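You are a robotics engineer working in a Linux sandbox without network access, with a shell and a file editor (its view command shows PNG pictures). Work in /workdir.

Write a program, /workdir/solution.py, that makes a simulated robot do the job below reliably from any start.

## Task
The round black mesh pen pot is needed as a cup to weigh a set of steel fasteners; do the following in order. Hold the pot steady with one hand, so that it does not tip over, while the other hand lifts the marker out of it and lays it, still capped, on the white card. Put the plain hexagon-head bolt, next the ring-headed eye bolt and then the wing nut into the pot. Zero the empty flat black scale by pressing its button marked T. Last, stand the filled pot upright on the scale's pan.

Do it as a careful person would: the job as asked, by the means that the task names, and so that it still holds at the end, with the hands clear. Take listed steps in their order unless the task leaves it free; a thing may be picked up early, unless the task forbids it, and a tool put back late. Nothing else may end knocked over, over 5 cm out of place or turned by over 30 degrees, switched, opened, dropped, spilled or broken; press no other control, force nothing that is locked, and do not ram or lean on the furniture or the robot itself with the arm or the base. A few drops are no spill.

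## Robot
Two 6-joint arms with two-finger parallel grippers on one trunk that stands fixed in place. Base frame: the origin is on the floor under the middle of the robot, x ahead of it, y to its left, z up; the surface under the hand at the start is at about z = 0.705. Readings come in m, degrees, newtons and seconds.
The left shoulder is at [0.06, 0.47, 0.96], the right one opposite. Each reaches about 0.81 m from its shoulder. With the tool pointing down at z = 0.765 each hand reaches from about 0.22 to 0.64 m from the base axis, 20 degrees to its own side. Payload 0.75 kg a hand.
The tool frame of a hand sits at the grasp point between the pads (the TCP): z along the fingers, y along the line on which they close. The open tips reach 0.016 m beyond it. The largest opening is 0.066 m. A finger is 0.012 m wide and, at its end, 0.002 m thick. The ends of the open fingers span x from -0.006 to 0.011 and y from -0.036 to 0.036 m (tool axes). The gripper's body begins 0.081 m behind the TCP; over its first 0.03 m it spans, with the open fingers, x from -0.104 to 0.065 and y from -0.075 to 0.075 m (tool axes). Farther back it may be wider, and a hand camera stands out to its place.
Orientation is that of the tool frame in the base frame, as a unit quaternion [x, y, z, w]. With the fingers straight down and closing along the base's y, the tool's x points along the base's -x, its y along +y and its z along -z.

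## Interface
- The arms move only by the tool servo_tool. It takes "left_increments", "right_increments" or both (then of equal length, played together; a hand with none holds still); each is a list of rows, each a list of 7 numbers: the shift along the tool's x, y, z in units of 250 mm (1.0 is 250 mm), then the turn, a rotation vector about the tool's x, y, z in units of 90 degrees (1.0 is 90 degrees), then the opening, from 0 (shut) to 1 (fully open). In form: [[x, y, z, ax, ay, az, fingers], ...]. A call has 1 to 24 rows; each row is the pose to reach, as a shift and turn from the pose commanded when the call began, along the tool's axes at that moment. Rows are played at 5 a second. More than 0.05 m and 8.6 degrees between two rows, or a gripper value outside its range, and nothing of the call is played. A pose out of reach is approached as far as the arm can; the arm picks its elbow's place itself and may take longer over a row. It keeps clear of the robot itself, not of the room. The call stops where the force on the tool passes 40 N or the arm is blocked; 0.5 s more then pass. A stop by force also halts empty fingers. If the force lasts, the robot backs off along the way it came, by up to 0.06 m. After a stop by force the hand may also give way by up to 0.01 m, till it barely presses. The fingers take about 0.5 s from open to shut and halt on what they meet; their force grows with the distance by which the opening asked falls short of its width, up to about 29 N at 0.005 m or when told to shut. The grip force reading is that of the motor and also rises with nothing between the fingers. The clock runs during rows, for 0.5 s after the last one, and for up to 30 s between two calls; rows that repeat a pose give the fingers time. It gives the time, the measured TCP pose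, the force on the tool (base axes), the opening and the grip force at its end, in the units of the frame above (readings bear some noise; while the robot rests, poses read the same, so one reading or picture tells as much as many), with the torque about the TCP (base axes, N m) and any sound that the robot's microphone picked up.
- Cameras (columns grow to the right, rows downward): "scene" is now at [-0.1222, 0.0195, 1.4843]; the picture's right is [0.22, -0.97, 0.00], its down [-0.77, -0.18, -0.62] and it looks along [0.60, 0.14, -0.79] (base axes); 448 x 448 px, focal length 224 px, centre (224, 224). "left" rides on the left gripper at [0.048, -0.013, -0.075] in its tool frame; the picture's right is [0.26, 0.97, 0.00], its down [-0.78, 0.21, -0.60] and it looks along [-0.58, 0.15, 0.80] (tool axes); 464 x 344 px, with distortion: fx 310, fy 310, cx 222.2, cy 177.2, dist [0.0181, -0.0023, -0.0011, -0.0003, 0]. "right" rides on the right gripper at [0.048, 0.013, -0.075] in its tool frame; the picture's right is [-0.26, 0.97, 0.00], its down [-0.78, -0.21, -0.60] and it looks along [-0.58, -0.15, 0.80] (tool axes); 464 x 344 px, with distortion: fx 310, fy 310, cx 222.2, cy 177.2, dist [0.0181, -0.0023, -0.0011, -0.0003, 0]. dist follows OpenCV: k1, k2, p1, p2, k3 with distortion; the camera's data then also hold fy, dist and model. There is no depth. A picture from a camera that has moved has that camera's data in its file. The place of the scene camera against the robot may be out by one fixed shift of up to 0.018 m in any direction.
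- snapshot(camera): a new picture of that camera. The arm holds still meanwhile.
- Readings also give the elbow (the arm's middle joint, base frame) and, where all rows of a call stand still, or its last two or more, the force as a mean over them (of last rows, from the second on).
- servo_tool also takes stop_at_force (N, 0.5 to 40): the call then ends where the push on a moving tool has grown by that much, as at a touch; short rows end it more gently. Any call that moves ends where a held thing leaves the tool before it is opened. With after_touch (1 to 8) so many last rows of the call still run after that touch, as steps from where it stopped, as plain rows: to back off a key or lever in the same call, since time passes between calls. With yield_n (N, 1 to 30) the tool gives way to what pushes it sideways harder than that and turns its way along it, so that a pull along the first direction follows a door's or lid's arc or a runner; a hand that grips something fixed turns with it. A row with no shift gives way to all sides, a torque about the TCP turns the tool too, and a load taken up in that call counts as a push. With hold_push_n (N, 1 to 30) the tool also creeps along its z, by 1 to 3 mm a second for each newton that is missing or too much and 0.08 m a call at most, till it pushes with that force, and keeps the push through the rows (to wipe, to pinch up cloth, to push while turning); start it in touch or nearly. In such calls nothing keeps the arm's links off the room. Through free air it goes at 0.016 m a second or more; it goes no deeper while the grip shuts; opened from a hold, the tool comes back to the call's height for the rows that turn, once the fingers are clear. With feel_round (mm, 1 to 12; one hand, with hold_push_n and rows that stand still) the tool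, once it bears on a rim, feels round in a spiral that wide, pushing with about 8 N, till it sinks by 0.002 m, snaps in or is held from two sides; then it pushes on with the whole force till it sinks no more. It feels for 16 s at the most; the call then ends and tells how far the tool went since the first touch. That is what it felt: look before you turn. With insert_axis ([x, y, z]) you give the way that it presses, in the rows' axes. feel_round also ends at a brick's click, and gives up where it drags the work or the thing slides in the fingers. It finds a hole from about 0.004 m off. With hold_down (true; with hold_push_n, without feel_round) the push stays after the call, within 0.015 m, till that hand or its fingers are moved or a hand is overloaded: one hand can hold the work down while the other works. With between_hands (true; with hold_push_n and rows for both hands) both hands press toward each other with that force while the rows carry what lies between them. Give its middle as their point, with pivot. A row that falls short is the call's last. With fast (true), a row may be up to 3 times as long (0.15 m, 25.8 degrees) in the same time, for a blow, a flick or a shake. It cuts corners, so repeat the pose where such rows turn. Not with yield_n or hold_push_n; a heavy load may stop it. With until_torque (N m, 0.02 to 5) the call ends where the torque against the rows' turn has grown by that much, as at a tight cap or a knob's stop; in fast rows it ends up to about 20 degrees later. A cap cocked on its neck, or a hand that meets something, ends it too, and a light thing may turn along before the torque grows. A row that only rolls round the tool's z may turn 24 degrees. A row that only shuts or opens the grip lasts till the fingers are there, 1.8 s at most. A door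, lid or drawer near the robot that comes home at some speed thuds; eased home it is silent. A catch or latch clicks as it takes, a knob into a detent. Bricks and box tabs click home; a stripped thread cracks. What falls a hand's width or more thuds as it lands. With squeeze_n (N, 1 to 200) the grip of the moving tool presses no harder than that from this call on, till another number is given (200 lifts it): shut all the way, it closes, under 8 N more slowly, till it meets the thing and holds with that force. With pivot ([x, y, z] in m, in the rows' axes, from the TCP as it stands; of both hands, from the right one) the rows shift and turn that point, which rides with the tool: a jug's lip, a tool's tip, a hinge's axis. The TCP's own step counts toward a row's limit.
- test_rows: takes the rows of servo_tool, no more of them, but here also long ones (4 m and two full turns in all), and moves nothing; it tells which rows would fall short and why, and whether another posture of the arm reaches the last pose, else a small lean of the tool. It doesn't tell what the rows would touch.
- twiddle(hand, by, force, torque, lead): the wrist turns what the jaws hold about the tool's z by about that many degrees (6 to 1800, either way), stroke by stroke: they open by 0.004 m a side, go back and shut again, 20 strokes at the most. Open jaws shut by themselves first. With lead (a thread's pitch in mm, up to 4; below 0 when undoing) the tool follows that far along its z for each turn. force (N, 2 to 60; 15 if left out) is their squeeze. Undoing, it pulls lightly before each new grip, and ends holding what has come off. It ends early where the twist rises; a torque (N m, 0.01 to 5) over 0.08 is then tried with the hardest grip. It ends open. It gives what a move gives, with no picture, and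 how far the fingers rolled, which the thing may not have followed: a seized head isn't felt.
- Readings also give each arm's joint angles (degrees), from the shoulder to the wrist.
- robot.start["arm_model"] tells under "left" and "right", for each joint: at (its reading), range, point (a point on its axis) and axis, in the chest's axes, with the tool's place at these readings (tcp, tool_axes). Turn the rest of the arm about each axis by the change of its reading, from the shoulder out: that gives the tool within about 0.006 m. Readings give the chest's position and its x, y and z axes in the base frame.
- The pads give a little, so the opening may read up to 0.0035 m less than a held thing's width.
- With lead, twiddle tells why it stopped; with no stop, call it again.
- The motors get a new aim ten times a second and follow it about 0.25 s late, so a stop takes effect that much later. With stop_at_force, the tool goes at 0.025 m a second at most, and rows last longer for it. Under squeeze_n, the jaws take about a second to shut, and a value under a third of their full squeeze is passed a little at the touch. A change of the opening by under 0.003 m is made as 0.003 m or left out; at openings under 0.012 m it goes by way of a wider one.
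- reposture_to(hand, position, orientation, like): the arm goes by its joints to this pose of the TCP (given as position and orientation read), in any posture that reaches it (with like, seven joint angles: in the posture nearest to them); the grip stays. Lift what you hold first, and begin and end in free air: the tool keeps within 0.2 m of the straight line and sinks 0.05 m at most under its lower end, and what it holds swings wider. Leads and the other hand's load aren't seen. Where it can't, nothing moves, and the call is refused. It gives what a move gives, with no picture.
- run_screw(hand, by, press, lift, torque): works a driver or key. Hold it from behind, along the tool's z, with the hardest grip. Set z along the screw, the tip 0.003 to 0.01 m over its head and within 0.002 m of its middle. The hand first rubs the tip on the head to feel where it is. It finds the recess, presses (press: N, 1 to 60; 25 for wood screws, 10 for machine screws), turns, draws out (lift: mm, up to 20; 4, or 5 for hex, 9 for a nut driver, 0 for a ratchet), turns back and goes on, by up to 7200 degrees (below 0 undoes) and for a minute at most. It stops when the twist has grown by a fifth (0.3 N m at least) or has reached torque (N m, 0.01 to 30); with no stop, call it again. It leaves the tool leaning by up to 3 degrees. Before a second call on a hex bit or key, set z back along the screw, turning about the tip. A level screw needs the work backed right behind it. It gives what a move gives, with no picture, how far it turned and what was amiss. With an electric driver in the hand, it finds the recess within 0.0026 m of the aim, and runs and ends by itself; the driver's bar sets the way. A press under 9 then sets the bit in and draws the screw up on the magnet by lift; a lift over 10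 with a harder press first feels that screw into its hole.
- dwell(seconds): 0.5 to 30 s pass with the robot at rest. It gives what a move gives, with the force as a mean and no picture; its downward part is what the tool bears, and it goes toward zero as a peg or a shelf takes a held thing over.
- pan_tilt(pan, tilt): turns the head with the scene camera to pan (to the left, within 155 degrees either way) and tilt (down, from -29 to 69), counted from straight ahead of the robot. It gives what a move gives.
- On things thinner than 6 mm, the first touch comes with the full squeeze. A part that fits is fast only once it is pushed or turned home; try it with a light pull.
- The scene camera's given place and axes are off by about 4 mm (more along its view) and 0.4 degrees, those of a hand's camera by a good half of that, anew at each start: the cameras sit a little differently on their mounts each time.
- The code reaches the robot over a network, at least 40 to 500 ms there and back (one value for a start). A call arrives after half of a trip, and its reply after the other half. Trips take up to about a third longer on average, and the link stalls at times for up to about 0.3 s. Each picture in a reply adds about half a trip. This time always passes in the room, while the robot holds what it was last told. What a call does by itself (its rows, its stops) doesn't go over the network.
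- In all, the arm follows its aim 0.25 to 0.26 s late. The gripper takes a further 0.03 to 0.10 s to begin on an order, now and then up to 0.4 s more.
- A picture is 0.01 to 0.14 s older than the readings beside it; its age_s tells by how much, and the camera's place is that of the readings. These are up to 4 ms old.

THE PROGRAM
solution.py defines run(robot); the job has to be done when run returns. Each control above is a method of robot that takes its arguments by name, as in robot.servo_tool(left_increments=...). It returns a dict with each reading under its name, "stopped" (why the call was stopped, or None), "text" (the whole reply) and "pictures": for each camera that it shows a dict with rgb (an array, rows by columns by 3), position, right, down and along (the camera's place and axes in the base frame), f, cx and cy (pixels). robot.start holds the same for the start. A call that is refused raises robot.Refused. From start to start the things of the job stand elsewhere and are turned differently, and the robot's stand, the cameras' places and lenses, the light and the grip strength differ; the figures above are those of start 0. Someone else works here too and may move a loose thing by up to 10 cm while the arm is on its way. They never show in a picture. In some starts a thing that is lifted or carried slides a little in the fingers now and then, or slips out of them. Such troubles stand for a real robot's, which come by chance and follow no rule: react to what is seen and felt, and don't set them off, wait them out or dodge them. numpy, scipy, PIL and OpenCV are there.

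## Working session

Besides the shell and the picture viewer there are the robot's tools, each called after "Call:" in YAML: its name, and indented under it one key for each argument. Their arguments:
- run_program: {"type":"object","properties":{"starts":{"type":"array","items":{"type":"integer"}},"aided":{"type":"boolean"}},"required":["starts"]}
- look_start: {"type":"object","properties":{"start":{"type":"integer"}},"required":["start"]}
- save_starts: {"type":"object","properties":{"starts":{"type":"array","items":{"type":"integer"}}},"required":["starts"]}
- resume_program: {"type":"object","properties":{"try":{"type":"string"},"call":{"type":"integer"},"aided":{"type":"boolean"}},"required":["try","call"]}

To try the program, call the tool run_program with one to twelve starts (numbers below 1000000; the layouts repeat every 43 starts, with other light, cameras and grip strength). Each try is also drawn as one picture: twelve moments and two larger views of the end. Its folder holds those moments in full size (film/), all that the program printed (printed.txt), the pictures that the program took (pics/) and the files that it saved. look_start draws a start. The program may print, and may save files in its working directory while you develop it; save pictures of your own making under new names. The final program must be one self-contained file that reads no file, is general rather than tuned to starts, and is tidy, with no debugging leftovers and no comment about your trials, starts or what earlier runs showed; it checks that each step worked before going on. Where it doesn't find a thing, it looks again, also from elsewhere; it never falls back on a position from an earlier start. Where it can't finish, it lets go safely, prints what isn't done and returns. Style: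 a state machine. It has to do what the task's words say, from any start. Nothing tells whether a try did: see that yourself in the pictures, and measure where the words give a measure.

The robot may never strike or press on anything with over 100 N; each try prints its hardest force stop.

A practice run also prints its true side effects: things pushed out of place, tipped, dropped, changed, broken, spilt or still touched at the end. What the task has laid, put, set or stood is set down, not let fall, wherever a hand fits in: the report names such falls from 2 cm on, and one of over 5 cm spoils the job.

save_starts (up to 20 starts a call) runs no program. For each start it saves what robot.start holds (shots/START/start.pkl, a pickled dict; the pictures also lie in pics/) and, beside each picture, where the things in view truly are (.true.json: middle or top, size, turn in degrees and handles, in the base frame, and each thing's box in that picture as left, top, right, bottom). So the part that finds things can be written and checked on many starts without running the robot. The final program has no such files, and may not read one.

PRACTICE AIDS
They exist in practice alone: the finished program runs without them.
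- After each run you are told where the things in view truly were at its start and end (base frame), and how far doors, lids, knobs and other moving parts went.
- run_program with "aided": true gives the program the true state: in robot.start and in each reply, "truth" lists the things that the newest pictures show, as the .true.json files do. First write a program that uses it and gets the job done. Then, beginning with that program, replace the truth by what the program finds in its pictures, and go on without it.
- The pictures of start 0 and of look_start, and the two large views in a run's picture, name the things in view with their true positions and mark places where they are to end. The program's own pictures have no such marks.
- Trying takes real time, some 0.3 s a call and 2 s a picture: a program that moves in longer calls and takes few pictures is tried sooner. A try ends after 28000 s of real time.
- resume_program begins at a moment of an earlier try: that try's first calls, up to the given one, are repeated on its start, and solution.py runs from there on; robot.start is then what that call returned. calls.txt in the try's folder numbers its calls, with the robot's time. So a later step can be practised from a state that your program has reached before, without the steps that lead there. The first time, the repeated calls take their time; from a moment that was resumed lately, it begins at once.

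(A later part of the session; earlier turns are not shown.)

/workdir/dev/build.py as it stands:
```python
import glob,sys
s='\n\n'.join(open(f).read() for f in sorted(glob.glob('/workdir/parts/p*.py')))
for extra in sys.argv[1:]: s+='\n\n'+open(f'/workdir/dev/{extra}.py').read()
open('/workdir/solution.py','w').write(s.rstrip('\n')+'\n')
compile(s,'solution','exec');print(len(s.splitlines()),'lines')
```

```bash
cd /workdir; cat parts/p5b_plans.py
```

```text
# ---------------------------------------------------------------------------------------------
# Planning: each plan is the cheapest of many candidate postures that are in reach and clear
# ---------------------------------------------------------------------------------------------

class Setback(Exception):
    """A step did not work; the state machine decides how to go on."""


class NoWay(Setback):
    """No plan was found."""


Plan = namedtuple("Plan", "cost side p R")   # a tool pose for one hand

OPEN_SIGHT = np.array([-0.006, 0, 0.02])   # toward where a camera sees best, in tool axes, with the fingers open
FULL_SIGHT = np.array([0.022, 0, 0.02])    # and with something between them
JOINT_WEIGHT = np.array([2, 2, 2, 0.7, 1, 0.5])
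NO_LOAD = np.zeros((0, 3))
ABOVE = 0.08 * UP   # from where a hand comes straight down on its work


def travel(a, b):
    return np.linalg.norm((a - b) * JOINT_WEIGHT, axis=-1)


class Space:
    """What one arm has to keep clear of. Its fingers, though nothing else, may meet what is `touched`."""

    def __init__(self, arm, obstacles, clutter, touched=()):
        self.side, self.stops = arm.side, arm.stops
        self.obstacles, self.clutter, self.touched = list(obstacles), clutter, list(touched)

    def cost(self, p, R, opening, base=0.0, load=NO_LOAD, room=0.025, keep=400):
        """The base cost plus how cramped each pose is; infinite where it is impossible or not among the best."""
        q = inverse(self.side, p, R)
        margin = joint_margin(q)
        strain = 2 * shortfall(margin, 12 * DEG) + shortfall(q[:, 2] - JOINT_LOW[2], STRETCHED - JOINT_LOW[2])
        strain += sum(8 * shortfall(travel(q, stop), 0.8) for stop in self.stops)
        cost = np.where(margin > 0, base + strain, np.inf)
        order = np.argsort(cost)[:np.isfinite(cost).sum()]
        result = np.full(len(q), np.inf)
        for chosen in np.array_split(order, len(order) // keep + 1) if len(order) else []:
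            if result.min() + 1 < cost[chosen[0]]:
                break
            body = arm_gap(self.side, q[chosen], BODY_POINTS, self.obstacles + self.touched)
            fingers = gap(place(p[chosen], R[chosen], np.vstack([finger_points(opening), load])), self.obstacles)
            crowded = self.clutter(place(p[chosen], R[chosen], hand_points(opening))).min(-1)
            cramp = 8 * shortfall(body, room) + 8 * shortfall(fingers, room / 2) + 3 * shortfall(crowded, 0.025)
            result[chosen] = np.where((body > room / 3) & (fingers > room / 10), cost[chosen] + cramp, np.inf)
        return result

    def best(self, p, R, cost, what):
        if not np.isfinite(cost).any():
            raise NoWay(f"the {self.side} hand has no way to {what}")
        i = cost.argmin()
        return Plan(cost[i], self.side, p[i], R[i])


def reach_cost(side, p, R):
    """The cost of a pose in free air, by its joints alone."""
    margin = joint_margin(inverse(side, p, R))
    return np.where(margin > 0, shortfall(margin, 10 * DEG), np.inf)


def look_poses(side, target, distances, leans, sight):
    """Tool poses in which a hand's camera sees the target, and the directions from it to the camera."""
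    distance, lean, azimuth, roll = choices(distances, np.multiply(leans, DEG), np.arange(0, 360, 30) * DEG,
                                            np.arange(0, 360, 20) * DEG)
    back = np.cos(lean)[:, None] * UP + np.sin(lean)[:, None] * heading(azimuth)
    R = tool_frame(-back, heading(roll)) @ tool_frame(sight - CAMERA_AT[side], np.eye(3)[1]).T
    p = target + distance[:, None] * back - R @ CAMERA_AT[side]
    usable = np.isfinite(reach_cost(side, p, R)) & ((lean > 0) | (azimuth == 0))
    return p[usable], R[usable], back[usable]


def parking(side):
    p = np.array([0.3, 0.44 * np.sign(SHOULDER[side][1]), 1.05])
    return inverse(side, p, tool_frame([0.15, 0, -1], np.eye(3)[1]))


def plan_survey_look(arm, space, target, used):
    """A safe posture for looking at the target that differs most from those already used."""
    p, R, _ = look_poses(arm.side, target, (0.3, 0.38), (0, 20, 35, 45), OPEN_SIGHT)
    q = inverse(arm.side, p, R)
    safe = (arm_gap(arm.side, q, arm.points(), space.obstacles) > 0.04) & (np.abs(q[:, 3]) < 80 * DEG) & (p[:, 0] < 0.6)
    safe &= q[:, 2] > STRETCHED
    novelty = np.min([travel(q, other) for other in used], 0) if used else 0
    return space.best(p, R, np.where(safe, 0.2 * travel(q, arm.q) - novelty, np.inf), "look")


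def plan_look(arm, space, target, radius, distances, screens, shunned=()):
    """A pose from which the camera sees all within radius of the target, past the screening obstacles,
    as steeply as may be and not from the shunned directions."""
    p, R, back = look_poses(arm.side, target, distances, (0, 12, 24, 34, 44), FULL_SIGHT if arm.held else OPEN_SIGHT)
    if not len(p):
        raise NoWay(f"the {arm.side} hand cannot get near enough to look")
    eye, aims = p + R @ CAMERA_AT[arm.side], np.vstack([target, target + ring(radius, 0.0, 4)[0]])
    rays = aims[:, None] + np.linspace(0.04, 1, 17)[:, None] * (eye[:, None] - aims)[:, :, None]
    base = (0.25 * travel(inverse(arm.side, p, R), arm.q) + 6 * (1 - back[:, 2])
            + 4 * np.linalg.norm(eye - target, axis=-1) + 2 * (gap(rays, screens) < 0.008).sum(-1)
            + 0.4 * (space.clutter(rays).min(-1) < 0).sum(-1))
    for direction in shunned:
        base += 6 * shortfall(np.linalg.norm(back - direction, axis=-1), 40 * DEG)
    return space.best(p, R, space.cost(p, R, max(arm.order, arm.width), base, arm.load, room=0.06), "look")


RAISED = ((0, 0), (7, 0), (16, 0), (28, 0), (35, 25))   # degrees at the shoulder and at the elbow


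def plan_route(arm, goal, space, wanted=0.035):
    """Postures through which the arm gets to the goal: straight, or raised or drawn in on the way."""
    start, points, obstacles = arm.q, arm.points(), space.obstacles + space.touched
    end_gaps = arm_gap(arm.side, np.array([start, goal]), points, obstacles)

    def waypoints(q):
        p, R = forward(arm.side, q)
        inward = unit((SHOULDER[arm.side] - p) * (1, 1, 0))
        drawn_in = inverse(arm.side, p + np.array([-0.07 * R[:, 2], 0.09 * inward + 0.02 * UP]), R)
        raised = q + np.array([(0, -up, bend, 0, 0, 0) for up, bend in RAISED]) * DEG
        return np.clip([*raised, *drawn_in], JOINT_LOW, JOINT_HIGH)

    paths = np.array([(start, first, last, goal) for first in waypoints(start) for last in waypoints(goal)])
    lengths = travel(paths[:, 1:], paths[:, :-1])
    best, best_cost = None, np.inf
    for path, length in sorted(zip(paths, lengths), key=lambda pair: pair[1].sum()):
        if length.sum() >= best_cost:
            break
        fine = np.vstack([np.linspace(a, b, 2 + int(n / 0.06)) for a, b, n in zip(path, path[1:], length)])
        p, R = forward(arm.side, fine)
        needed = np.minimum(wanted, np.min(end_gaps + 0.3 * np.linalg.norm(p[:, None] - p[[0, -1]], axis=-1), 1))
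        lack = np.max(needed - arm_gap(arm.side, fine, points, obstacles))
        cost = length.sum() + 300 * max(lack - 0.003, 0) + 3 * shortfall(space.clutter(place(p, R, points)).min(), 0.03)
        if lack < 0.02 and cost < best_cost:
            best, best_cost = path[1:], cost
    if best is None:
        raise NoWay(f"the {arm.side} arm has no clear way")
    return best


# The grips on things that lie on the table. Lengths: where along the thing, its height and thickness there,
# the opening to come with, and how high over the table the fingertips shut. Degrees: the best pitch (wrist
# toward its x; the grip serves all pitches on that side), and how far askew and how far rolled the fingers
# shut on it well. Last, what the grip costs.
Grip = namedtuple("Grip", "spot height thickness opening clearance pitch skew roll cost")
GRIPS = {"bolt": [Grip(0.012, 0.006, 0.010, 0.028, 0.0, 30, 30, 15, 0.0),
                  Grip(0.008, 0.006, 0.010, 0.028, 0.0, -11, 30, 15, 0.7)],
         "eye bolt": [Grip(0.020, 0.004, 0.008, 0.026, 0.0, 33, 30, 13, 0.0),
                      Grip(0.008, 0.004, 0.008, 0.026, 0.0, -11, 30, 13, 0.7)],
         "wing nut": [Grip(0.0, 0.005, 0.012, 0.030, 0.0, 0, 45, 14, 0.0),
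                      Grip(0.012, 0.013, 0.003, 0.026, 0.006, 22, 30, 24, 1.5),
                      Grip(-0.012, 0.013, 0.003, 0.026, 0.006, -22, 30, 24, 1.5)],
         "tipped wing nut": [Grip(0.0, 0.005, 0.010, 0.030, 0.0, 0, 20, 15, 0.0)],
         "marker": [Grip(0.0, 0.009, 0.018, 0.038, 0.0, 0, 15, 20, 0.0)]}
Grasp = namedtuple("Grasp", "cost side p R grip opening")   # a plan for one of those grips
HOVER = 0.035
MOST_SKEW = 45
RELEASE = 0.008   # by how much the fingers open in the pot


def resting_height(R, opening):
    """How high the point between the fingers' ends is when their lowest corner is on the table."""
    ends = finger_corners(opening)[:, 0].reshape(-1, 3) - FINGER_END
    return -place(np.zeros(3), R, ends)[..., 2].min(-1)


def plan_grasps(space, thing, grip):
    """The best ways to make a grip, each with another pitch."""
    pitches = np.arange(-44, 45, 11)
    pitch, roll, skew, facing = choices(pitches[pitches * grip.pitch >= 0], np.arange(-36, 37, 6),
                                        np.union1d(np.linspace(-1, 1, 7) * grip.skew, (-MOST_SKEW, MOST_SKEW)), (-1, 1))
    along = heading(thing.yaw + skew * DEG)
    R = (spin(roll[:, None] * DEG * along)
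         @ tool_frame(-np.cos(pitch * DEG)[:, None] * UP - np.sin(pitch * DEG)[:, None] * along,
                      facing[:, None] * np.cross(UP, along)))
    end_height = resting_height(R, grip.thickness) + grip.clearance
    if grip.clearance:
        end_height = np.maximum(end_height, resting_height(R, grip.opening) + 0.002)
    p = (thing.point(grip.spot, 0, grip.height) + ((end_height - grip.height) / R[:, 2, 2])[:, None] * R[..., 2]
         - R @ FINGER_END)
    base = (grip.cost + np.abs(pitch - grip.pitch) / 60 + (pitch / 42) ** 6 + (skew / grip.skew) ** 2
            + (roll / grip.roll) ** 2 + (roll / grip.roll / 1.6) ** 6 + reach_cost(space.side, p + ABOVE, R))
    openings = grip.opening + 0.01 * (np.abs(skew) > grip.skew)   # far askew, the fingers have to be wider apart
    cost = np.min([space.cost(p, R, value, np.where(openings == value, base, np.inf)) for value in set(openings)], 0)
    best = [np.where(pitch == value, cost, np.inf).argmin() for value in np.unique(pitch[np.isfinite(cost)])]
    return [Grasp(cost[i], space.side, p[i], R[i], grip, openings[i]) for i in best]


def held_points(thing, grasp):
    """Where a thing's corners are in the tool frame, once the fingers have shut on it and lined it up."""
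    p, R = grasp.p, grasp.R
    along = unit(np.cross(R[:, 1], UP))
    along *= np.sign(along @ heading(thing.yaw))
    spot = (p + R @ FINGER_END - thing.p) @ heading(thing.yaw)
    lined_up = Thing(thing.form, thing.p + spot * (heading(thing.yaw) - along), np.arctan2(along[1], along[0]))
    aside = (lined_up.point(spot, 0, grasp.grip.height) - p) @ R[:, 1]
    return (corners_of(lined_up) - p) @ R - (0, aside, 0)


def letting_go(load, width):
    """The opening at which all of the load that lies behind the fingertips can fall past them."""
    return max(width + RELEASE, 2 * np.abs(load[load[:, 2] < TIP - 0.01, 1]).max(initial=0) + RELEASE / 2)


def plan_insertion(space, pot, load, width):
    """The pose that brings the load deepest into the pot, with the fingers free to let go of it."""
    opening = letting_go(load, width)
    R = pointing_down(*choices(np.arange(0, 360, 20) * DEG, np.arange(1, 66, 9) * DEG,
                               np.arange(0, 360, 20) * DEG))
    R = R[np.isfinite(reach_cost(space.side, pot.p + POT_HEIGHT * UP, R))]
    middle, points = (load.min(0) + load.max(0)) / 2, np.vstack([load, finger_points(opening)])
    poses = []
    for share in (0.0, 0.4, 0.7, 0.85, 1.0):
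        anchor = share * middle + (1 - share) * np.array([0, 0, -0.012])
        around = place(np.zeros(3), R, points - anchor)
        radius = level_distance(around)
        level = np.where(np.abs(radius - POT_RADIUS + 0.002) < 0.0065, POT_HEIGHT + 0.005, 0.03)
        level[:, :len(load)] = 0.025
        height = (level - around[..., 2]).max(1)
        play = POT_INSIDE - radius[:, :len(load)].max(1)
        fall = height + R[:, 2] @ (middle - anchor)
        base = 40 * fall + 5 * shortfall(play, 0.014) + 3 * shortfall(POT_HEIGHT - fall, 0.03)
        poses.append((pot.p + height[:, None] * UP - R @ anchor, R, np.where(play > 0.002, base, np.inf)))
    p, R, base = (np.concatenate(column) for column in zip(*poses))
    base = base + reach_cost(space.side, p + 0.11 * UP, R)
    return space.best(p, R, space.cost(p, R, opening, base, room=0.02), "reach into the pot")


def plan_press(space, scale):
    """The pose in which the shut fingertips rest on the scale's button."""
    yaw, lean, azimuth = choices(np.arange(0, 360, 20) * DEG, np.array([1, 12, 24, 34]) * DEG,
                                 np.arange(0, 360, 30) * DEG)
    R = pointing_down(yaw, lean, azimuth)
    p = scale.point(*BUTTON_AT, BUTTON_HEIGHT) + 0.005 * np.sin(lean)[:, None] * UP - R @ FINGER_END
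    base = ((lean / (15 * DEG)) ** 2 + 0.3 * np.abs(inverse(space.side, p, R)[:, 5])
            + reach_cost(space.side, p + ABOVE, R))
    return space.best(p, R, space.cost(p, R, 0.0, base), "reach the button")


PINCH_OPENING = 0.028
POT_TRAVEL = TABLE + 0.046   # the level on which the pot is carried


def pinch_poses(space, pot, depth, most_tilt):
    """Poses with one finger in the pot and one outside, their tips that deep; with their costs."""
    bearing, tilt, facing = choices(np.arange(0, 360, 12) * DEG, np.linspace(-most_tilt, most_tilt, 13), (-1, 1))
    outward, onward = heading(bearing), heading(bearing + np.pi / 2)
    R = tool_frame(np.sin(tilt)[:, None] * onward - np.cos(tilt)[:, None] * UP, facing[:, None] * outward)
    # The stretch of the flat finger that meets the round wall is centred on the pinch's bearing.
    z = np.linspace(TIP, -0.04, 57)
    edges = np.vstack([np.c_[np.interp(-z, -FINGER[:, 0], FINGER[:, k]), 0 * z, z] for k in (1, 2)]) - FINGER_END
    edges = place(np.zeros(3), R, edges)
    ahead = np.where(edges[..., 2] < depth, dot(edges, onward[:, None]), np.nan)
    low, high = np.nanmin(ahead, 1), np.nanmax(ahead, 1)
    radius = (POT_RADIUS + np.sqrt(POT_INSIDE ** 2 - np.minimum((high - low) / 2, 0.03) ** 2)) / 2
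    p = (pot.p + radius[:, None] * outward - ((low + high) / 2)[:, None] * onward + (POT_HEIGHT - depth) * UP
         - R @ FINGER_END)
    base = (tilt / (28 * DEG)) ** 2 + reach_cost(space.side, p + ABOVE, R)
    return p, R, space.cost(p, R, PINCH_OPENING, base, keep=1000)


Carry = namedtuple("Carry", "cost pinch setting foot")   # the poses at both ends, and the pot's new place


def plan_carry(space, pot, goal):
    """The best pinch and the pose with which one hand stands the pot at the goal, or very near it."""
    p, R, cost = pinch_poses(space, pot, 0.022, 48 * DEG)
    space.best(p, R, cost, "pinch the pot")
    p, R, cost = (values[np.isfinite(cost)] for values in (p, R, cost))
    yaw, nearer = choices(np.arange(-75, 76, 15) * DEG, (0.0, 0.015))
    feet = goal + nearer[:, None] * unit((SHOULDER[space.side] - goal) * (1, 1, 0))

    def carried(share, lift):
        swivel = turn(2, share * yaw)
        return pot.p + share * (feet - pot.p) + lift * UP + apply(swivel, (p - pot.p)[:, None]), swivel @ R[:, None]

    base = (yaw / (60 * DEG)) ** 2 + 30 * nearer + reach_cost(space.side, *carried(1, 0))
    base += sum(reach_cost(space.side, *carried(share, 0.06)) for share in (0.33, 0.66, 1))
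    rows, way = np.arange(len(p)), base.argmin(1)
    end_p, end_R = (values[rows, way] for values in carried(1, 0))
    cost = space.cost(end_p, end_R, PINCH_OPENING, cost + base[rows, way], keep=1000)
    setting, i = space.best(end_p, end_R, cost, "carry the pot there"), cost.argmin()
    return Carry(cost[i], Plan(cost[i], space.side, p[i], R[i]), setting, feet[way[i]])


MARKER_OPENING = 0.042
MARKER_PAD = np.array([0.003, 0.0, 0.009])   # where the marker's axis crosses the pads
MARKER_HOLD = 0.013                          # and how far that is from the cap's end


def marker_lift(marker):
    """The move that takes the marker out of the pot: steeper than its axis, so that it leaves the rim."""
    return 0.125 * unit(marker.axis + 0.6 * UP)


def held_marker(marker, p, R):
    """Where the marker's corners are in the tool frame, once the fingers have shut on its cap and lined it up."""
    axis = unit(marker.axis @ R * (1, 0, 1))
    return Marker((marker.point(MARKER_HOLD) - p) @ R * (1, 0, 1) + MARKER_HOLD * axis, axis, marker.score).corners()


def laying_poses(space, card, load):
    """Poses that lay the marker, whose corners in the tool frame are the load, on the card; with costs."""
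    middle = load.mean(0)
    axis = np.linalg.svd(load - middle, full_matrices=False)[2][0]
    skew, half, roll = choices(np.arange(-45, 46, 15) * DEG, (0, np.pi), np.arange(-36, 37, 12) * DEG)
    along = heading(card.yaw + skew + half)
    R = spin(roll[:, None] * along) @ tool_frame(along, UP) @ tool_frame(axis, -UP).T
    p = card.p + (CARD_HEIGHT + MARKER_RADIUS) * UP - R @ middle
    base = (skew / (22 * DEG)) ** 2 + (roll / (22 * DEG)) ** 2 + reach_cost(space.side, p + ABOVE, R)
    return p, R, space.cost(p, R, 0.036, base)


Takings = namedtuple("Takings", "side cost p R")   # rows of poses: before the grip, grip, half up, up, card


def plan_takings(space, table_space, marker, card):
    """Ways to take the marker by its cap and lay it on the card."""
    angle, bearing, facing = choices(np.arange(45, 96, 10) * DEG, np.arange(0, 360, 12) * DEG, (-1, 1))
    aside = heading(bearing) @ tool_frame(marker.axis, np.eye(3)[1]).T
    z = -np.cos(angle)[:, None] * marker.axis - np.sin(angle)[:, None] * aside
    R = tool_frame(z, facing[:, None] * np.cross(marker.axis, aside))
    p, lift = marker.point(MARKER_HOLD) - R @ MARKER_PAD, marker_lift(marker)
    path = np.stack([p - 0.05 * z + 0.015 * UP, p, p + lift / 2, p + lift], 1)
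    base = ((angle - 75 * DEG) / (35 * DEG)) ** 2 + 1.5 * (1 + z[:, 2])
    cost = base + reach_cost(space.side, path[:, 2:], R[:, None]).sum(1)
    for k in (0, 1):
        cost = space.cost(path[:, k], R, MARKER_OPENING, cost, keep=1000)
    cost = space.cost(p, R, 2 * MARKER_RADIUS, cost, room=0.014, keep=1000)
    options, layings = [], {}
    for i in np.argsort(cost)[:min(np.isfinite(cost).sum(), 60)]:
        if (angle[i], facing[i]) not in layings:
            layings[angle[i], facing[i]] = laying_poses(table_space, card, (marker.corners() - p[i]) @ R[i])
        lay_p, lay_R, lay_cost = layings[angle[i], facing[i]]
        other_way = dot(lay_R[..., 0], lay_R[lay_cost.argmin(), :, 0]) < 0
        for k in {lay_cost.argmin(), np.where(other_way, lay_cost, np.inf).argmin()}:
            if np.isfinite(lay_cost[k]):
                options.append((cost[i] + lay_cost[k], np.vstack([path[i], lay_p[k]]), [R[i]] * 4 + [lay_R[k]]))
    if not options:
        raise NoWay(f"the {space.side} hand has no way to take the marker to the card")
    return Takings(space.side, *map(np.array, zip(*options)))


def costs_beside(takings, holder, below=np.inf):
    """The costs of the takings next to the arm that holds the pot; those not below the limit are left out."""
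    hopeful, cost = takings.cost < below, np.full(len(takings.cost), np.inf)
    if hopeful.any():
        q = inverse(takings.side, takings.p[hopeful], takings.R[hopeful])
        room = arm_gap(takings.side, q, hand_points(MARKER_OPENING), holder).min(1)
        cost[hopeful] = np.where(room > 0.01, takings.cost[hopeful] + 10 * shortfall(room, 0.035), np.inf)
    return cost


def plan_hold(space, pot, marker, takings):
    """The pinch that steadies the pot and leaves the most room for the marker and the hand that takes it."""
    p, R, cost = pinch_poses(space, pot, 0.015, 60 * DEG)
    rising = [marker.moved(share * marker_lift(marker)).obstacle() for share in (0, 0.3, 0.6, 1)]
    cost = cost + 8 * shortfall(gap(place(p, R, hand_points(0.01)), rising), 0.025)
    total = np.full(len(p), np.inf)
    for i in np.argsort(cost)[:np.isfinite(cost).sum()]:
        holder = arm_obstacles(space.side, inverse(space.side, p[i], R[i]), 0.01)
        total[i] = cost[i] + costs_beside(takings, holder, total.min() - cost[i]).min()
    return space.best(p, R, total, "hold the pot beside the other hand")


def cheapest(planner, options):
    """The cheapest of the plans that the planner makes for the options."""
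    plans, trouble = [], NoWay("there is nothing to choose from")
    for option in options:
        try:
            plans.append(planner(option))
        except NoWay as setback:
            trouble = setback
    if not plans:
        raise trouble
    return min(plans, key=lambda plan: plan.cost)
```

```bash
cd /workdir; cat parts/p6_motion.py
```

```text
# ---------------------------------------------------------------------------------------------
# Moving
# ---------------------------------------------------------------------------------------------

STEP = 0.003
GENTLE_SQUEEZE, FULL_SQUEEZE = 6, 200
FIRM_GRIP = 16   # newtons that the full squeeze has to reach
GRIP_WIDTHS = {"pot": (0.001, 0.015), "marker": (0.012, 0.024), "bolt": (0.005, 0.021), "eye bolt": (0.003, 0.012),
               "wing nut": (0.001, 0.022)}


class Arm:
    """One arm, moved in true coordinates: readings are corrected by the learnt joint offsets.

    The soft joints rest off their command. That difference (the lead) is kept through a move and
    trimmed by the readings afterwards.
    """

    def __init__(self, body, side):
        self.body, self.side = body, side
        self.camera = Camera(side)
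        self.command = self.read_pose()
        self.order = self.width        # the opening that was last asked for
        self.held = None               # the name of what the fingers hold
        self.load = NO_LOAD            # and its corners, in the tool frame
        self.rest = None               # a pose in which that thing would stand or lie safely
        self.way_out = None            # a pose in free air that the hand can slide back to
        self.stops = []                # postures in which the arm has been stopped; plans avoid them

    def reading(self, name):
        return self.body.readings[f"{self.side}_{name}"]

    def read_pose(self):
        return np.array(self.reading("position")), Rotation.from_quat(self.reading("orientation")).as_matrix()

    @property
    def width(self):
        return float(self.reading("width"))

    @property
    def offsets(self):
        return self.camera.errors[:6]

    @property
    def q(self):
        return inverse(self.side, *self.read_pose()) + self.offsets

    @property
    def pose(self):
        return forward(self.side, self.q)

    @property
    def fingertips(self):
        p, R = self.pose
        return p + R @ FINGER_END

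    @property
    def lead(self):
        return inverse(self.side, *self.command) + self.offsets - self.q

    def points(self):
        return np.vstack([hand_points(max(self.width, self.order)), self.load])

    def obstacles(self):
        return arm_obstacles(self.side, self.q, self.width)

    def play(self, path, speed, rest=2, patience=2, **options):
        """Command the joint angles of a path, in rows of at most `speed` metres.

        A stretched arm goes slowly, and more slowly still once its own friction has stopped it.
        """
        corners = [inverse(self.side, *self.command)] + [q - self.offsets for q in path]
        fine = np.vstack(corners[:1] + [np.linspace(a, b, 2 + int(np.abs(b - a).max() / (0.25 * DEG)))[1:]
                                        for a, b in zip(corners, corners[1:])])
        fine[:, 2] = np.maximum(fine[:, 2], UPPER_BEND + 8 * DEG)
        p, R = forward(self.side, fine)
        effort = np.cumsum(np.max([np.linalg.norm(np.diff(p, axis=0), axis=1) / speed,
                                   Rotation.from_matrix(flip(R[:-1]) @ R[1:]).magnitude() / (7.5 * DEG),
                                   np.abs(np.diff(np.minimum(fine[:, 2], STRETCHED))) / ((0.5 + patience) * DEG)], 0))
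        marks = np.linspace(0, effort[-1], int(effort[-1]) + 2)[1:]
        rows = list(np.minimum(np.searchsorted(effort, marks), len(effort) - 1) + 1) + [-1] * rest
        while rows:
            batch, rows = rows[:24], rows[24:]
            p0, R0 = self.command
            increments = [[*map(float, (p[i] - p0) @ R0 / 0.25), *map(float, spin_of(R0.T @ R[i]) / (90 * DEG)),
                           float(np.clip(self.order / FULL_OPENING, 0, 1))] for i in batch]
            reply = self.body.call("servo_tool", **{f"{self.side}_increments": increments}, **options)
            self.command = p[batch[-1]], R[batch[-1]]
            if reply["stopped"] or f"{self.side} hand out of reach" in reply["text"]:
                self.command = self.read_pose()
                reason = reply["stopped"] or "out of reach"
                if not patience or "force" not in reason or self.q[2] > STRETCHED:
                    self.stops += [self.q] * ("held thing" not in reason)
                    raise Setback(f"the {self.side} arm has stopped: {reason}")
                ahead = fine[travel(fine + self.offsets, self.q).argmin():] + self.offsets
                return self.play(ahead, speed / 2, rest, patience - 1, **options)

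    def lead_toward(self, q):
        """The lead for a move to q: the shoulder starts only once its slack is taken up."""
        lead, change = self.lead, q[1] - self.q[1]
        if change > 0.1 * DEG:
            lead[1] = max(lead[1], 0.3 * DEG)
        elif change < -0.1 * DEG:
            lead[1] = min(lead[1], -1.2 * DEG)
        return lead

    def swing(self, path):
        """Move by the joints through the given postures."""
        self.play([q - (0, 0.5 * DEG, 0, 0, 0, 0) for q in path], 0.035)

    def slide(self, p, R, speed=0.015, within=0.003, tries=3):
        """Move in a straight line, then trim until the hand is within that distance."""
        p0, R0 = self.pose
        t = np.linspace(0, 1, 9)[1:, None]
        path = inverse(self.side, p0 + t * (p - p0), R0 @ spin(t * spin_of(R0.T @ R)))
        goal = path[-1]
        if np.abs(np.diff(np.vstack([self.q, path]), axis=0)).max() > 40 * DEG:
            raise Setback(f"the {self.side} wrist cannot follow a straight line here")
        self.play(path + self.lead_toward(goal), speed)
        for _ in range(tries):
            if np.linalg.norm(self.pose[0] - p) < within:
                break
            self.play([self.q + 0.8 * (goal - self.q) + self.lead_toward(goal)], speed)

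    def lower(self, p, R, above=0.008, below=0.008, ease=0.0, until=None):
        """Come down in small steps onto something that is expected in this pose, and rest on it.

        The steps begin that far above the pose, or at 0 where the hand is. The higher it stalls, the
        more often it has to, since the joints may stick. The command is left `ease` higher than where the
        hand came to bear. A sound may end the move sooner. Gives the height of the hand over the pose.
        """
        if above:
            self.slide(p + above * UP, R, speed=0.01, tries=1)
        stalls, free_lead = 0, self.lead_toward(inverse(self.side, self.pose[0] - 0.01 * UP, R))
        for _ in range(int((above + below) / STEP) + 6):
            height = self.pose[0][2] - p[2]
            if height < -below:
                break
            self.slide(p + (height - STEP) * UP, R, tries=0)
            if until and self.body.heard(until):
                return self.pose[0][2] - p[2]
            if height - (self.pose[0][2] - p[2]) > STEP / 3:
                stalls, free_lead = 0, self.lead
            elif (stalls := stalls + 1) > np.clip(height // STEP, 0, 2):
                self.play([inverse(self.side, self.pose[0] + ease * UP, R) + free_lead], 0.01, rest=1)
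                return self.pose[0][2] - p[2]
        raise Setback(f"the {self.side} hand met nothing where it came down")

    def settle(self):
        """Take back the shoulder's lead, so that the hand cannot creep upward while it waits."""
        self.play([self.q + self.lead * (1, 0, 1, 1, 1, 1)], 0.01, rest=1)

    def push_down(self, depth):
        p, R = forward(self.side, self.q + self.lead)
        self.play([inverse(self.side, p - depth * UP, R)], 0.01, rest=1)

    def rise(self):
        """Go back to free air."""
        if self.way_out:
            way_out, self.way_out = self.way_out, None
            self.slide(*way_out, within=0.015, tries=2)

    def set_fingers(self, opening, **options):
        self.order = float(np.clip(opening, 0, FULL_OPENING))
        self.play([self.q + self.lead], 0.01, rest=3, **options)

    def grip(self, name, squeezes=(FULL_SQUEEZE,)):
        """Shut the fingers on a thing, with one squeeze after the other, and anew if they stay slack.

        Their width then has to fit the thing. If anything is amiss they open again.
        """
        opening = self.order
        try:
            for squeeze in squeezes:
                self.set_fingers(0, squeeze_n=squeeze)
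            for _ in range(2):
                if self.fits(name) and self.reading("gripper_force") < min(0.6 * squeezes[-1], FIRM_GRIP):
                    self.set_fingers(self.width + 0.005)
                    self.set_fingers(0)
            if not self.fits(name):
                raise Setback(f"the {self.side} hand did not get hold of the {name}")
        except Setback:
            self.set_fingers(opening, squeeze_n=FULL_SQUEEZE)
            raise
        self.held, self.rest = name, self.pose

    def fits(self, name):
        return GRIP_WIDTHS[name][0] < self.width < GRIP_WIDTHS[name][1]

    def check_hold(self):
        if not self.fits(self.held):
            raise Setback(f"the {self.held} has slipped out of the {self.side} hand")

    def release(self, wider):
        self.held, self.load = None, NO_LOAD
        self.set_fingers(self.width + wider, squeeze_n=FULL_SQUEEZE)


class Body:
    """The robot with its latest readings."""

    def __init__(self, robot):
        self.robot = robot
        self.readings = dict(robot.start)
        self.sounds = []
        self.arms = {side: Arm(self, side) for side in SIDES}
        self.cameras = {"scene": Camera("scene"), **{side: arm.camera for side, arm in self.arms.items()}}

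    def call(self, control, **arguments):
        reply = getattr(self.robot, control)(**arguments)
        self.readings.update(reply)
        self.sounds += [line for line in reply["text"].splitlines() if line.startswith("heard")]
        return reply

    def look(self, name):
        return View(self.cameras[name], self.call("snapshot", camera=name)["pictures"][name], self.arms)

    def heard(self, sound):
        return any(sound in line for line in self.sounds)

    def other(self, arm):
        return self.arms[SIDES[1 - SIDES.index(arm.side)]]
```

```bash
cd /workdir; python3 dev/build.py && python3 dev/lint.py; cp solution.py dev/clean_v3.py; grep -n -i -E "truth|pickle|open\(|LOG|hook|debug|start [0-9]" solution.py | head; diff dev/clean_v2.py solution.py
```

```text
2432 lines
728:        logs = np.log(cv2.GaussianBlur(view.rgb.astype(np.float32), (0, 0), 0.5) + 8)
729:        layers = [45 * logs.mean(2), 200 * (logs[..., 2] - logs[..., 0]) + 128, 200 * view.shade, 255 * hidden]
734:        dark = cv2.morphologyEx((top[..., 2] < 115).astype(np.uint8), cv2.MORPH_OPEN, disc(7))
737:        front_edge = cv2.morphologyEx((odd > 0.5).astype(np.uint8), cv2.MORPH_OPEN, np.ones((1, 101)))
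799:    top, valid = view.plan(np.log(view.shade + 0.02), grid, level)
803:    rough = cv2.morphologyEx(top, cv2.MORPH_GRADIENT, disc(1)) > 0.07
804:    covered = cv2.morphologyEx(rough.astype(np.uint8), cv2.MORPH_CLOSE, disc(2))[floor]
940:        unclear[..., 0] = cv2.morphologyEx(unclear[..., 0].astype(np.uint8), cv2.MORPH_OPEN, np.ones((3, 3)))
941:        solid = cv2.morphologyEx(np.cumprod(unclear, axis=2, dtype=np.uint8), cv2.MORPH_CLOSE, disc(2))
625a626,632
> def borne_out(sightings):
>     """The sightings with which another one of the same thing roughly agrees."""
>     return [s for s in sightings
>             if sum(other.thing.name == s.thing.name and other.thing.shift_from(s.thing) < 0.08
>                    for other in sightings) > 1]
> 
> 
631c638
<     firsts = {}
---
>     sightings, firsts = borne_out(sightings), {}
662c669
<     return {s.thing.name: things[s.thing.name] for s in sightings}, sightings
---
>     return {s.thing.name: things[s.thing.name] for s in borne_out(sightings)}, sightings
1776a1784
>         A thing whose place is not known is sought all over the table.
1778,1779c1786,1789
<         shunned = list(shunned)
<         for attempt in range(5):
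---
>         shunned, centre = list(shunned), self.things["pot"].p
>         if name not in self.things:
>             self.bench.doubt(centre, 1.0)
>         for attempt in range(5 if name in self.things else 14):
1786c1796
<             target = known.p if known else self.bench.next_to_search(self.things["pot"].p, 0.25)
---
>             target = known.p if known else self.bench.next_to_search(centre, 0.25)
1791c1801
<                 if not sighting or sighting.thing.shift_from(known or sighting.thing) < 0.02:
---
>                 if known and (not sighting or sighting.thing.shift_from(known) < 0.02):
1796a1807,1808
>         if name == "card" and "marker" not in self.things:
>             self.things.pop(name, None)
2040a2053,2054
>                 if isinstance(trouble, NoWay) and self.steps[0] == "marker":
>                     self.doubted.add("card")
2121,2124c2135
<             for name in CONVINCING:
<                 if sighting := sight(views[-1], name, rough.get(name), 0.12):
<                     self.sightings.append(sighting)
<                     rough.setdefault(name, sighting.thing)
---
>             self.note_sightings(views[-1], rough)
2128a2140,2147
> 
>     def note_sightings(self, view, rough):
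>         """The things are sought near their rough places; the faint card also elsewhere, till two pictures agree."""
>         self.sightings += [s for name, thing in rough.items() if (s := sight(view, name, thing, 0.12))]
>         cards = [s for s in self.sightings if s.thing.name == "card"]
>         if not borne_out(cards) and all(s.view is not view for s in cards) and (card := sight(view, "card")):
>             self.sightings.append(card)
>             rough["card"] = card.thing
```

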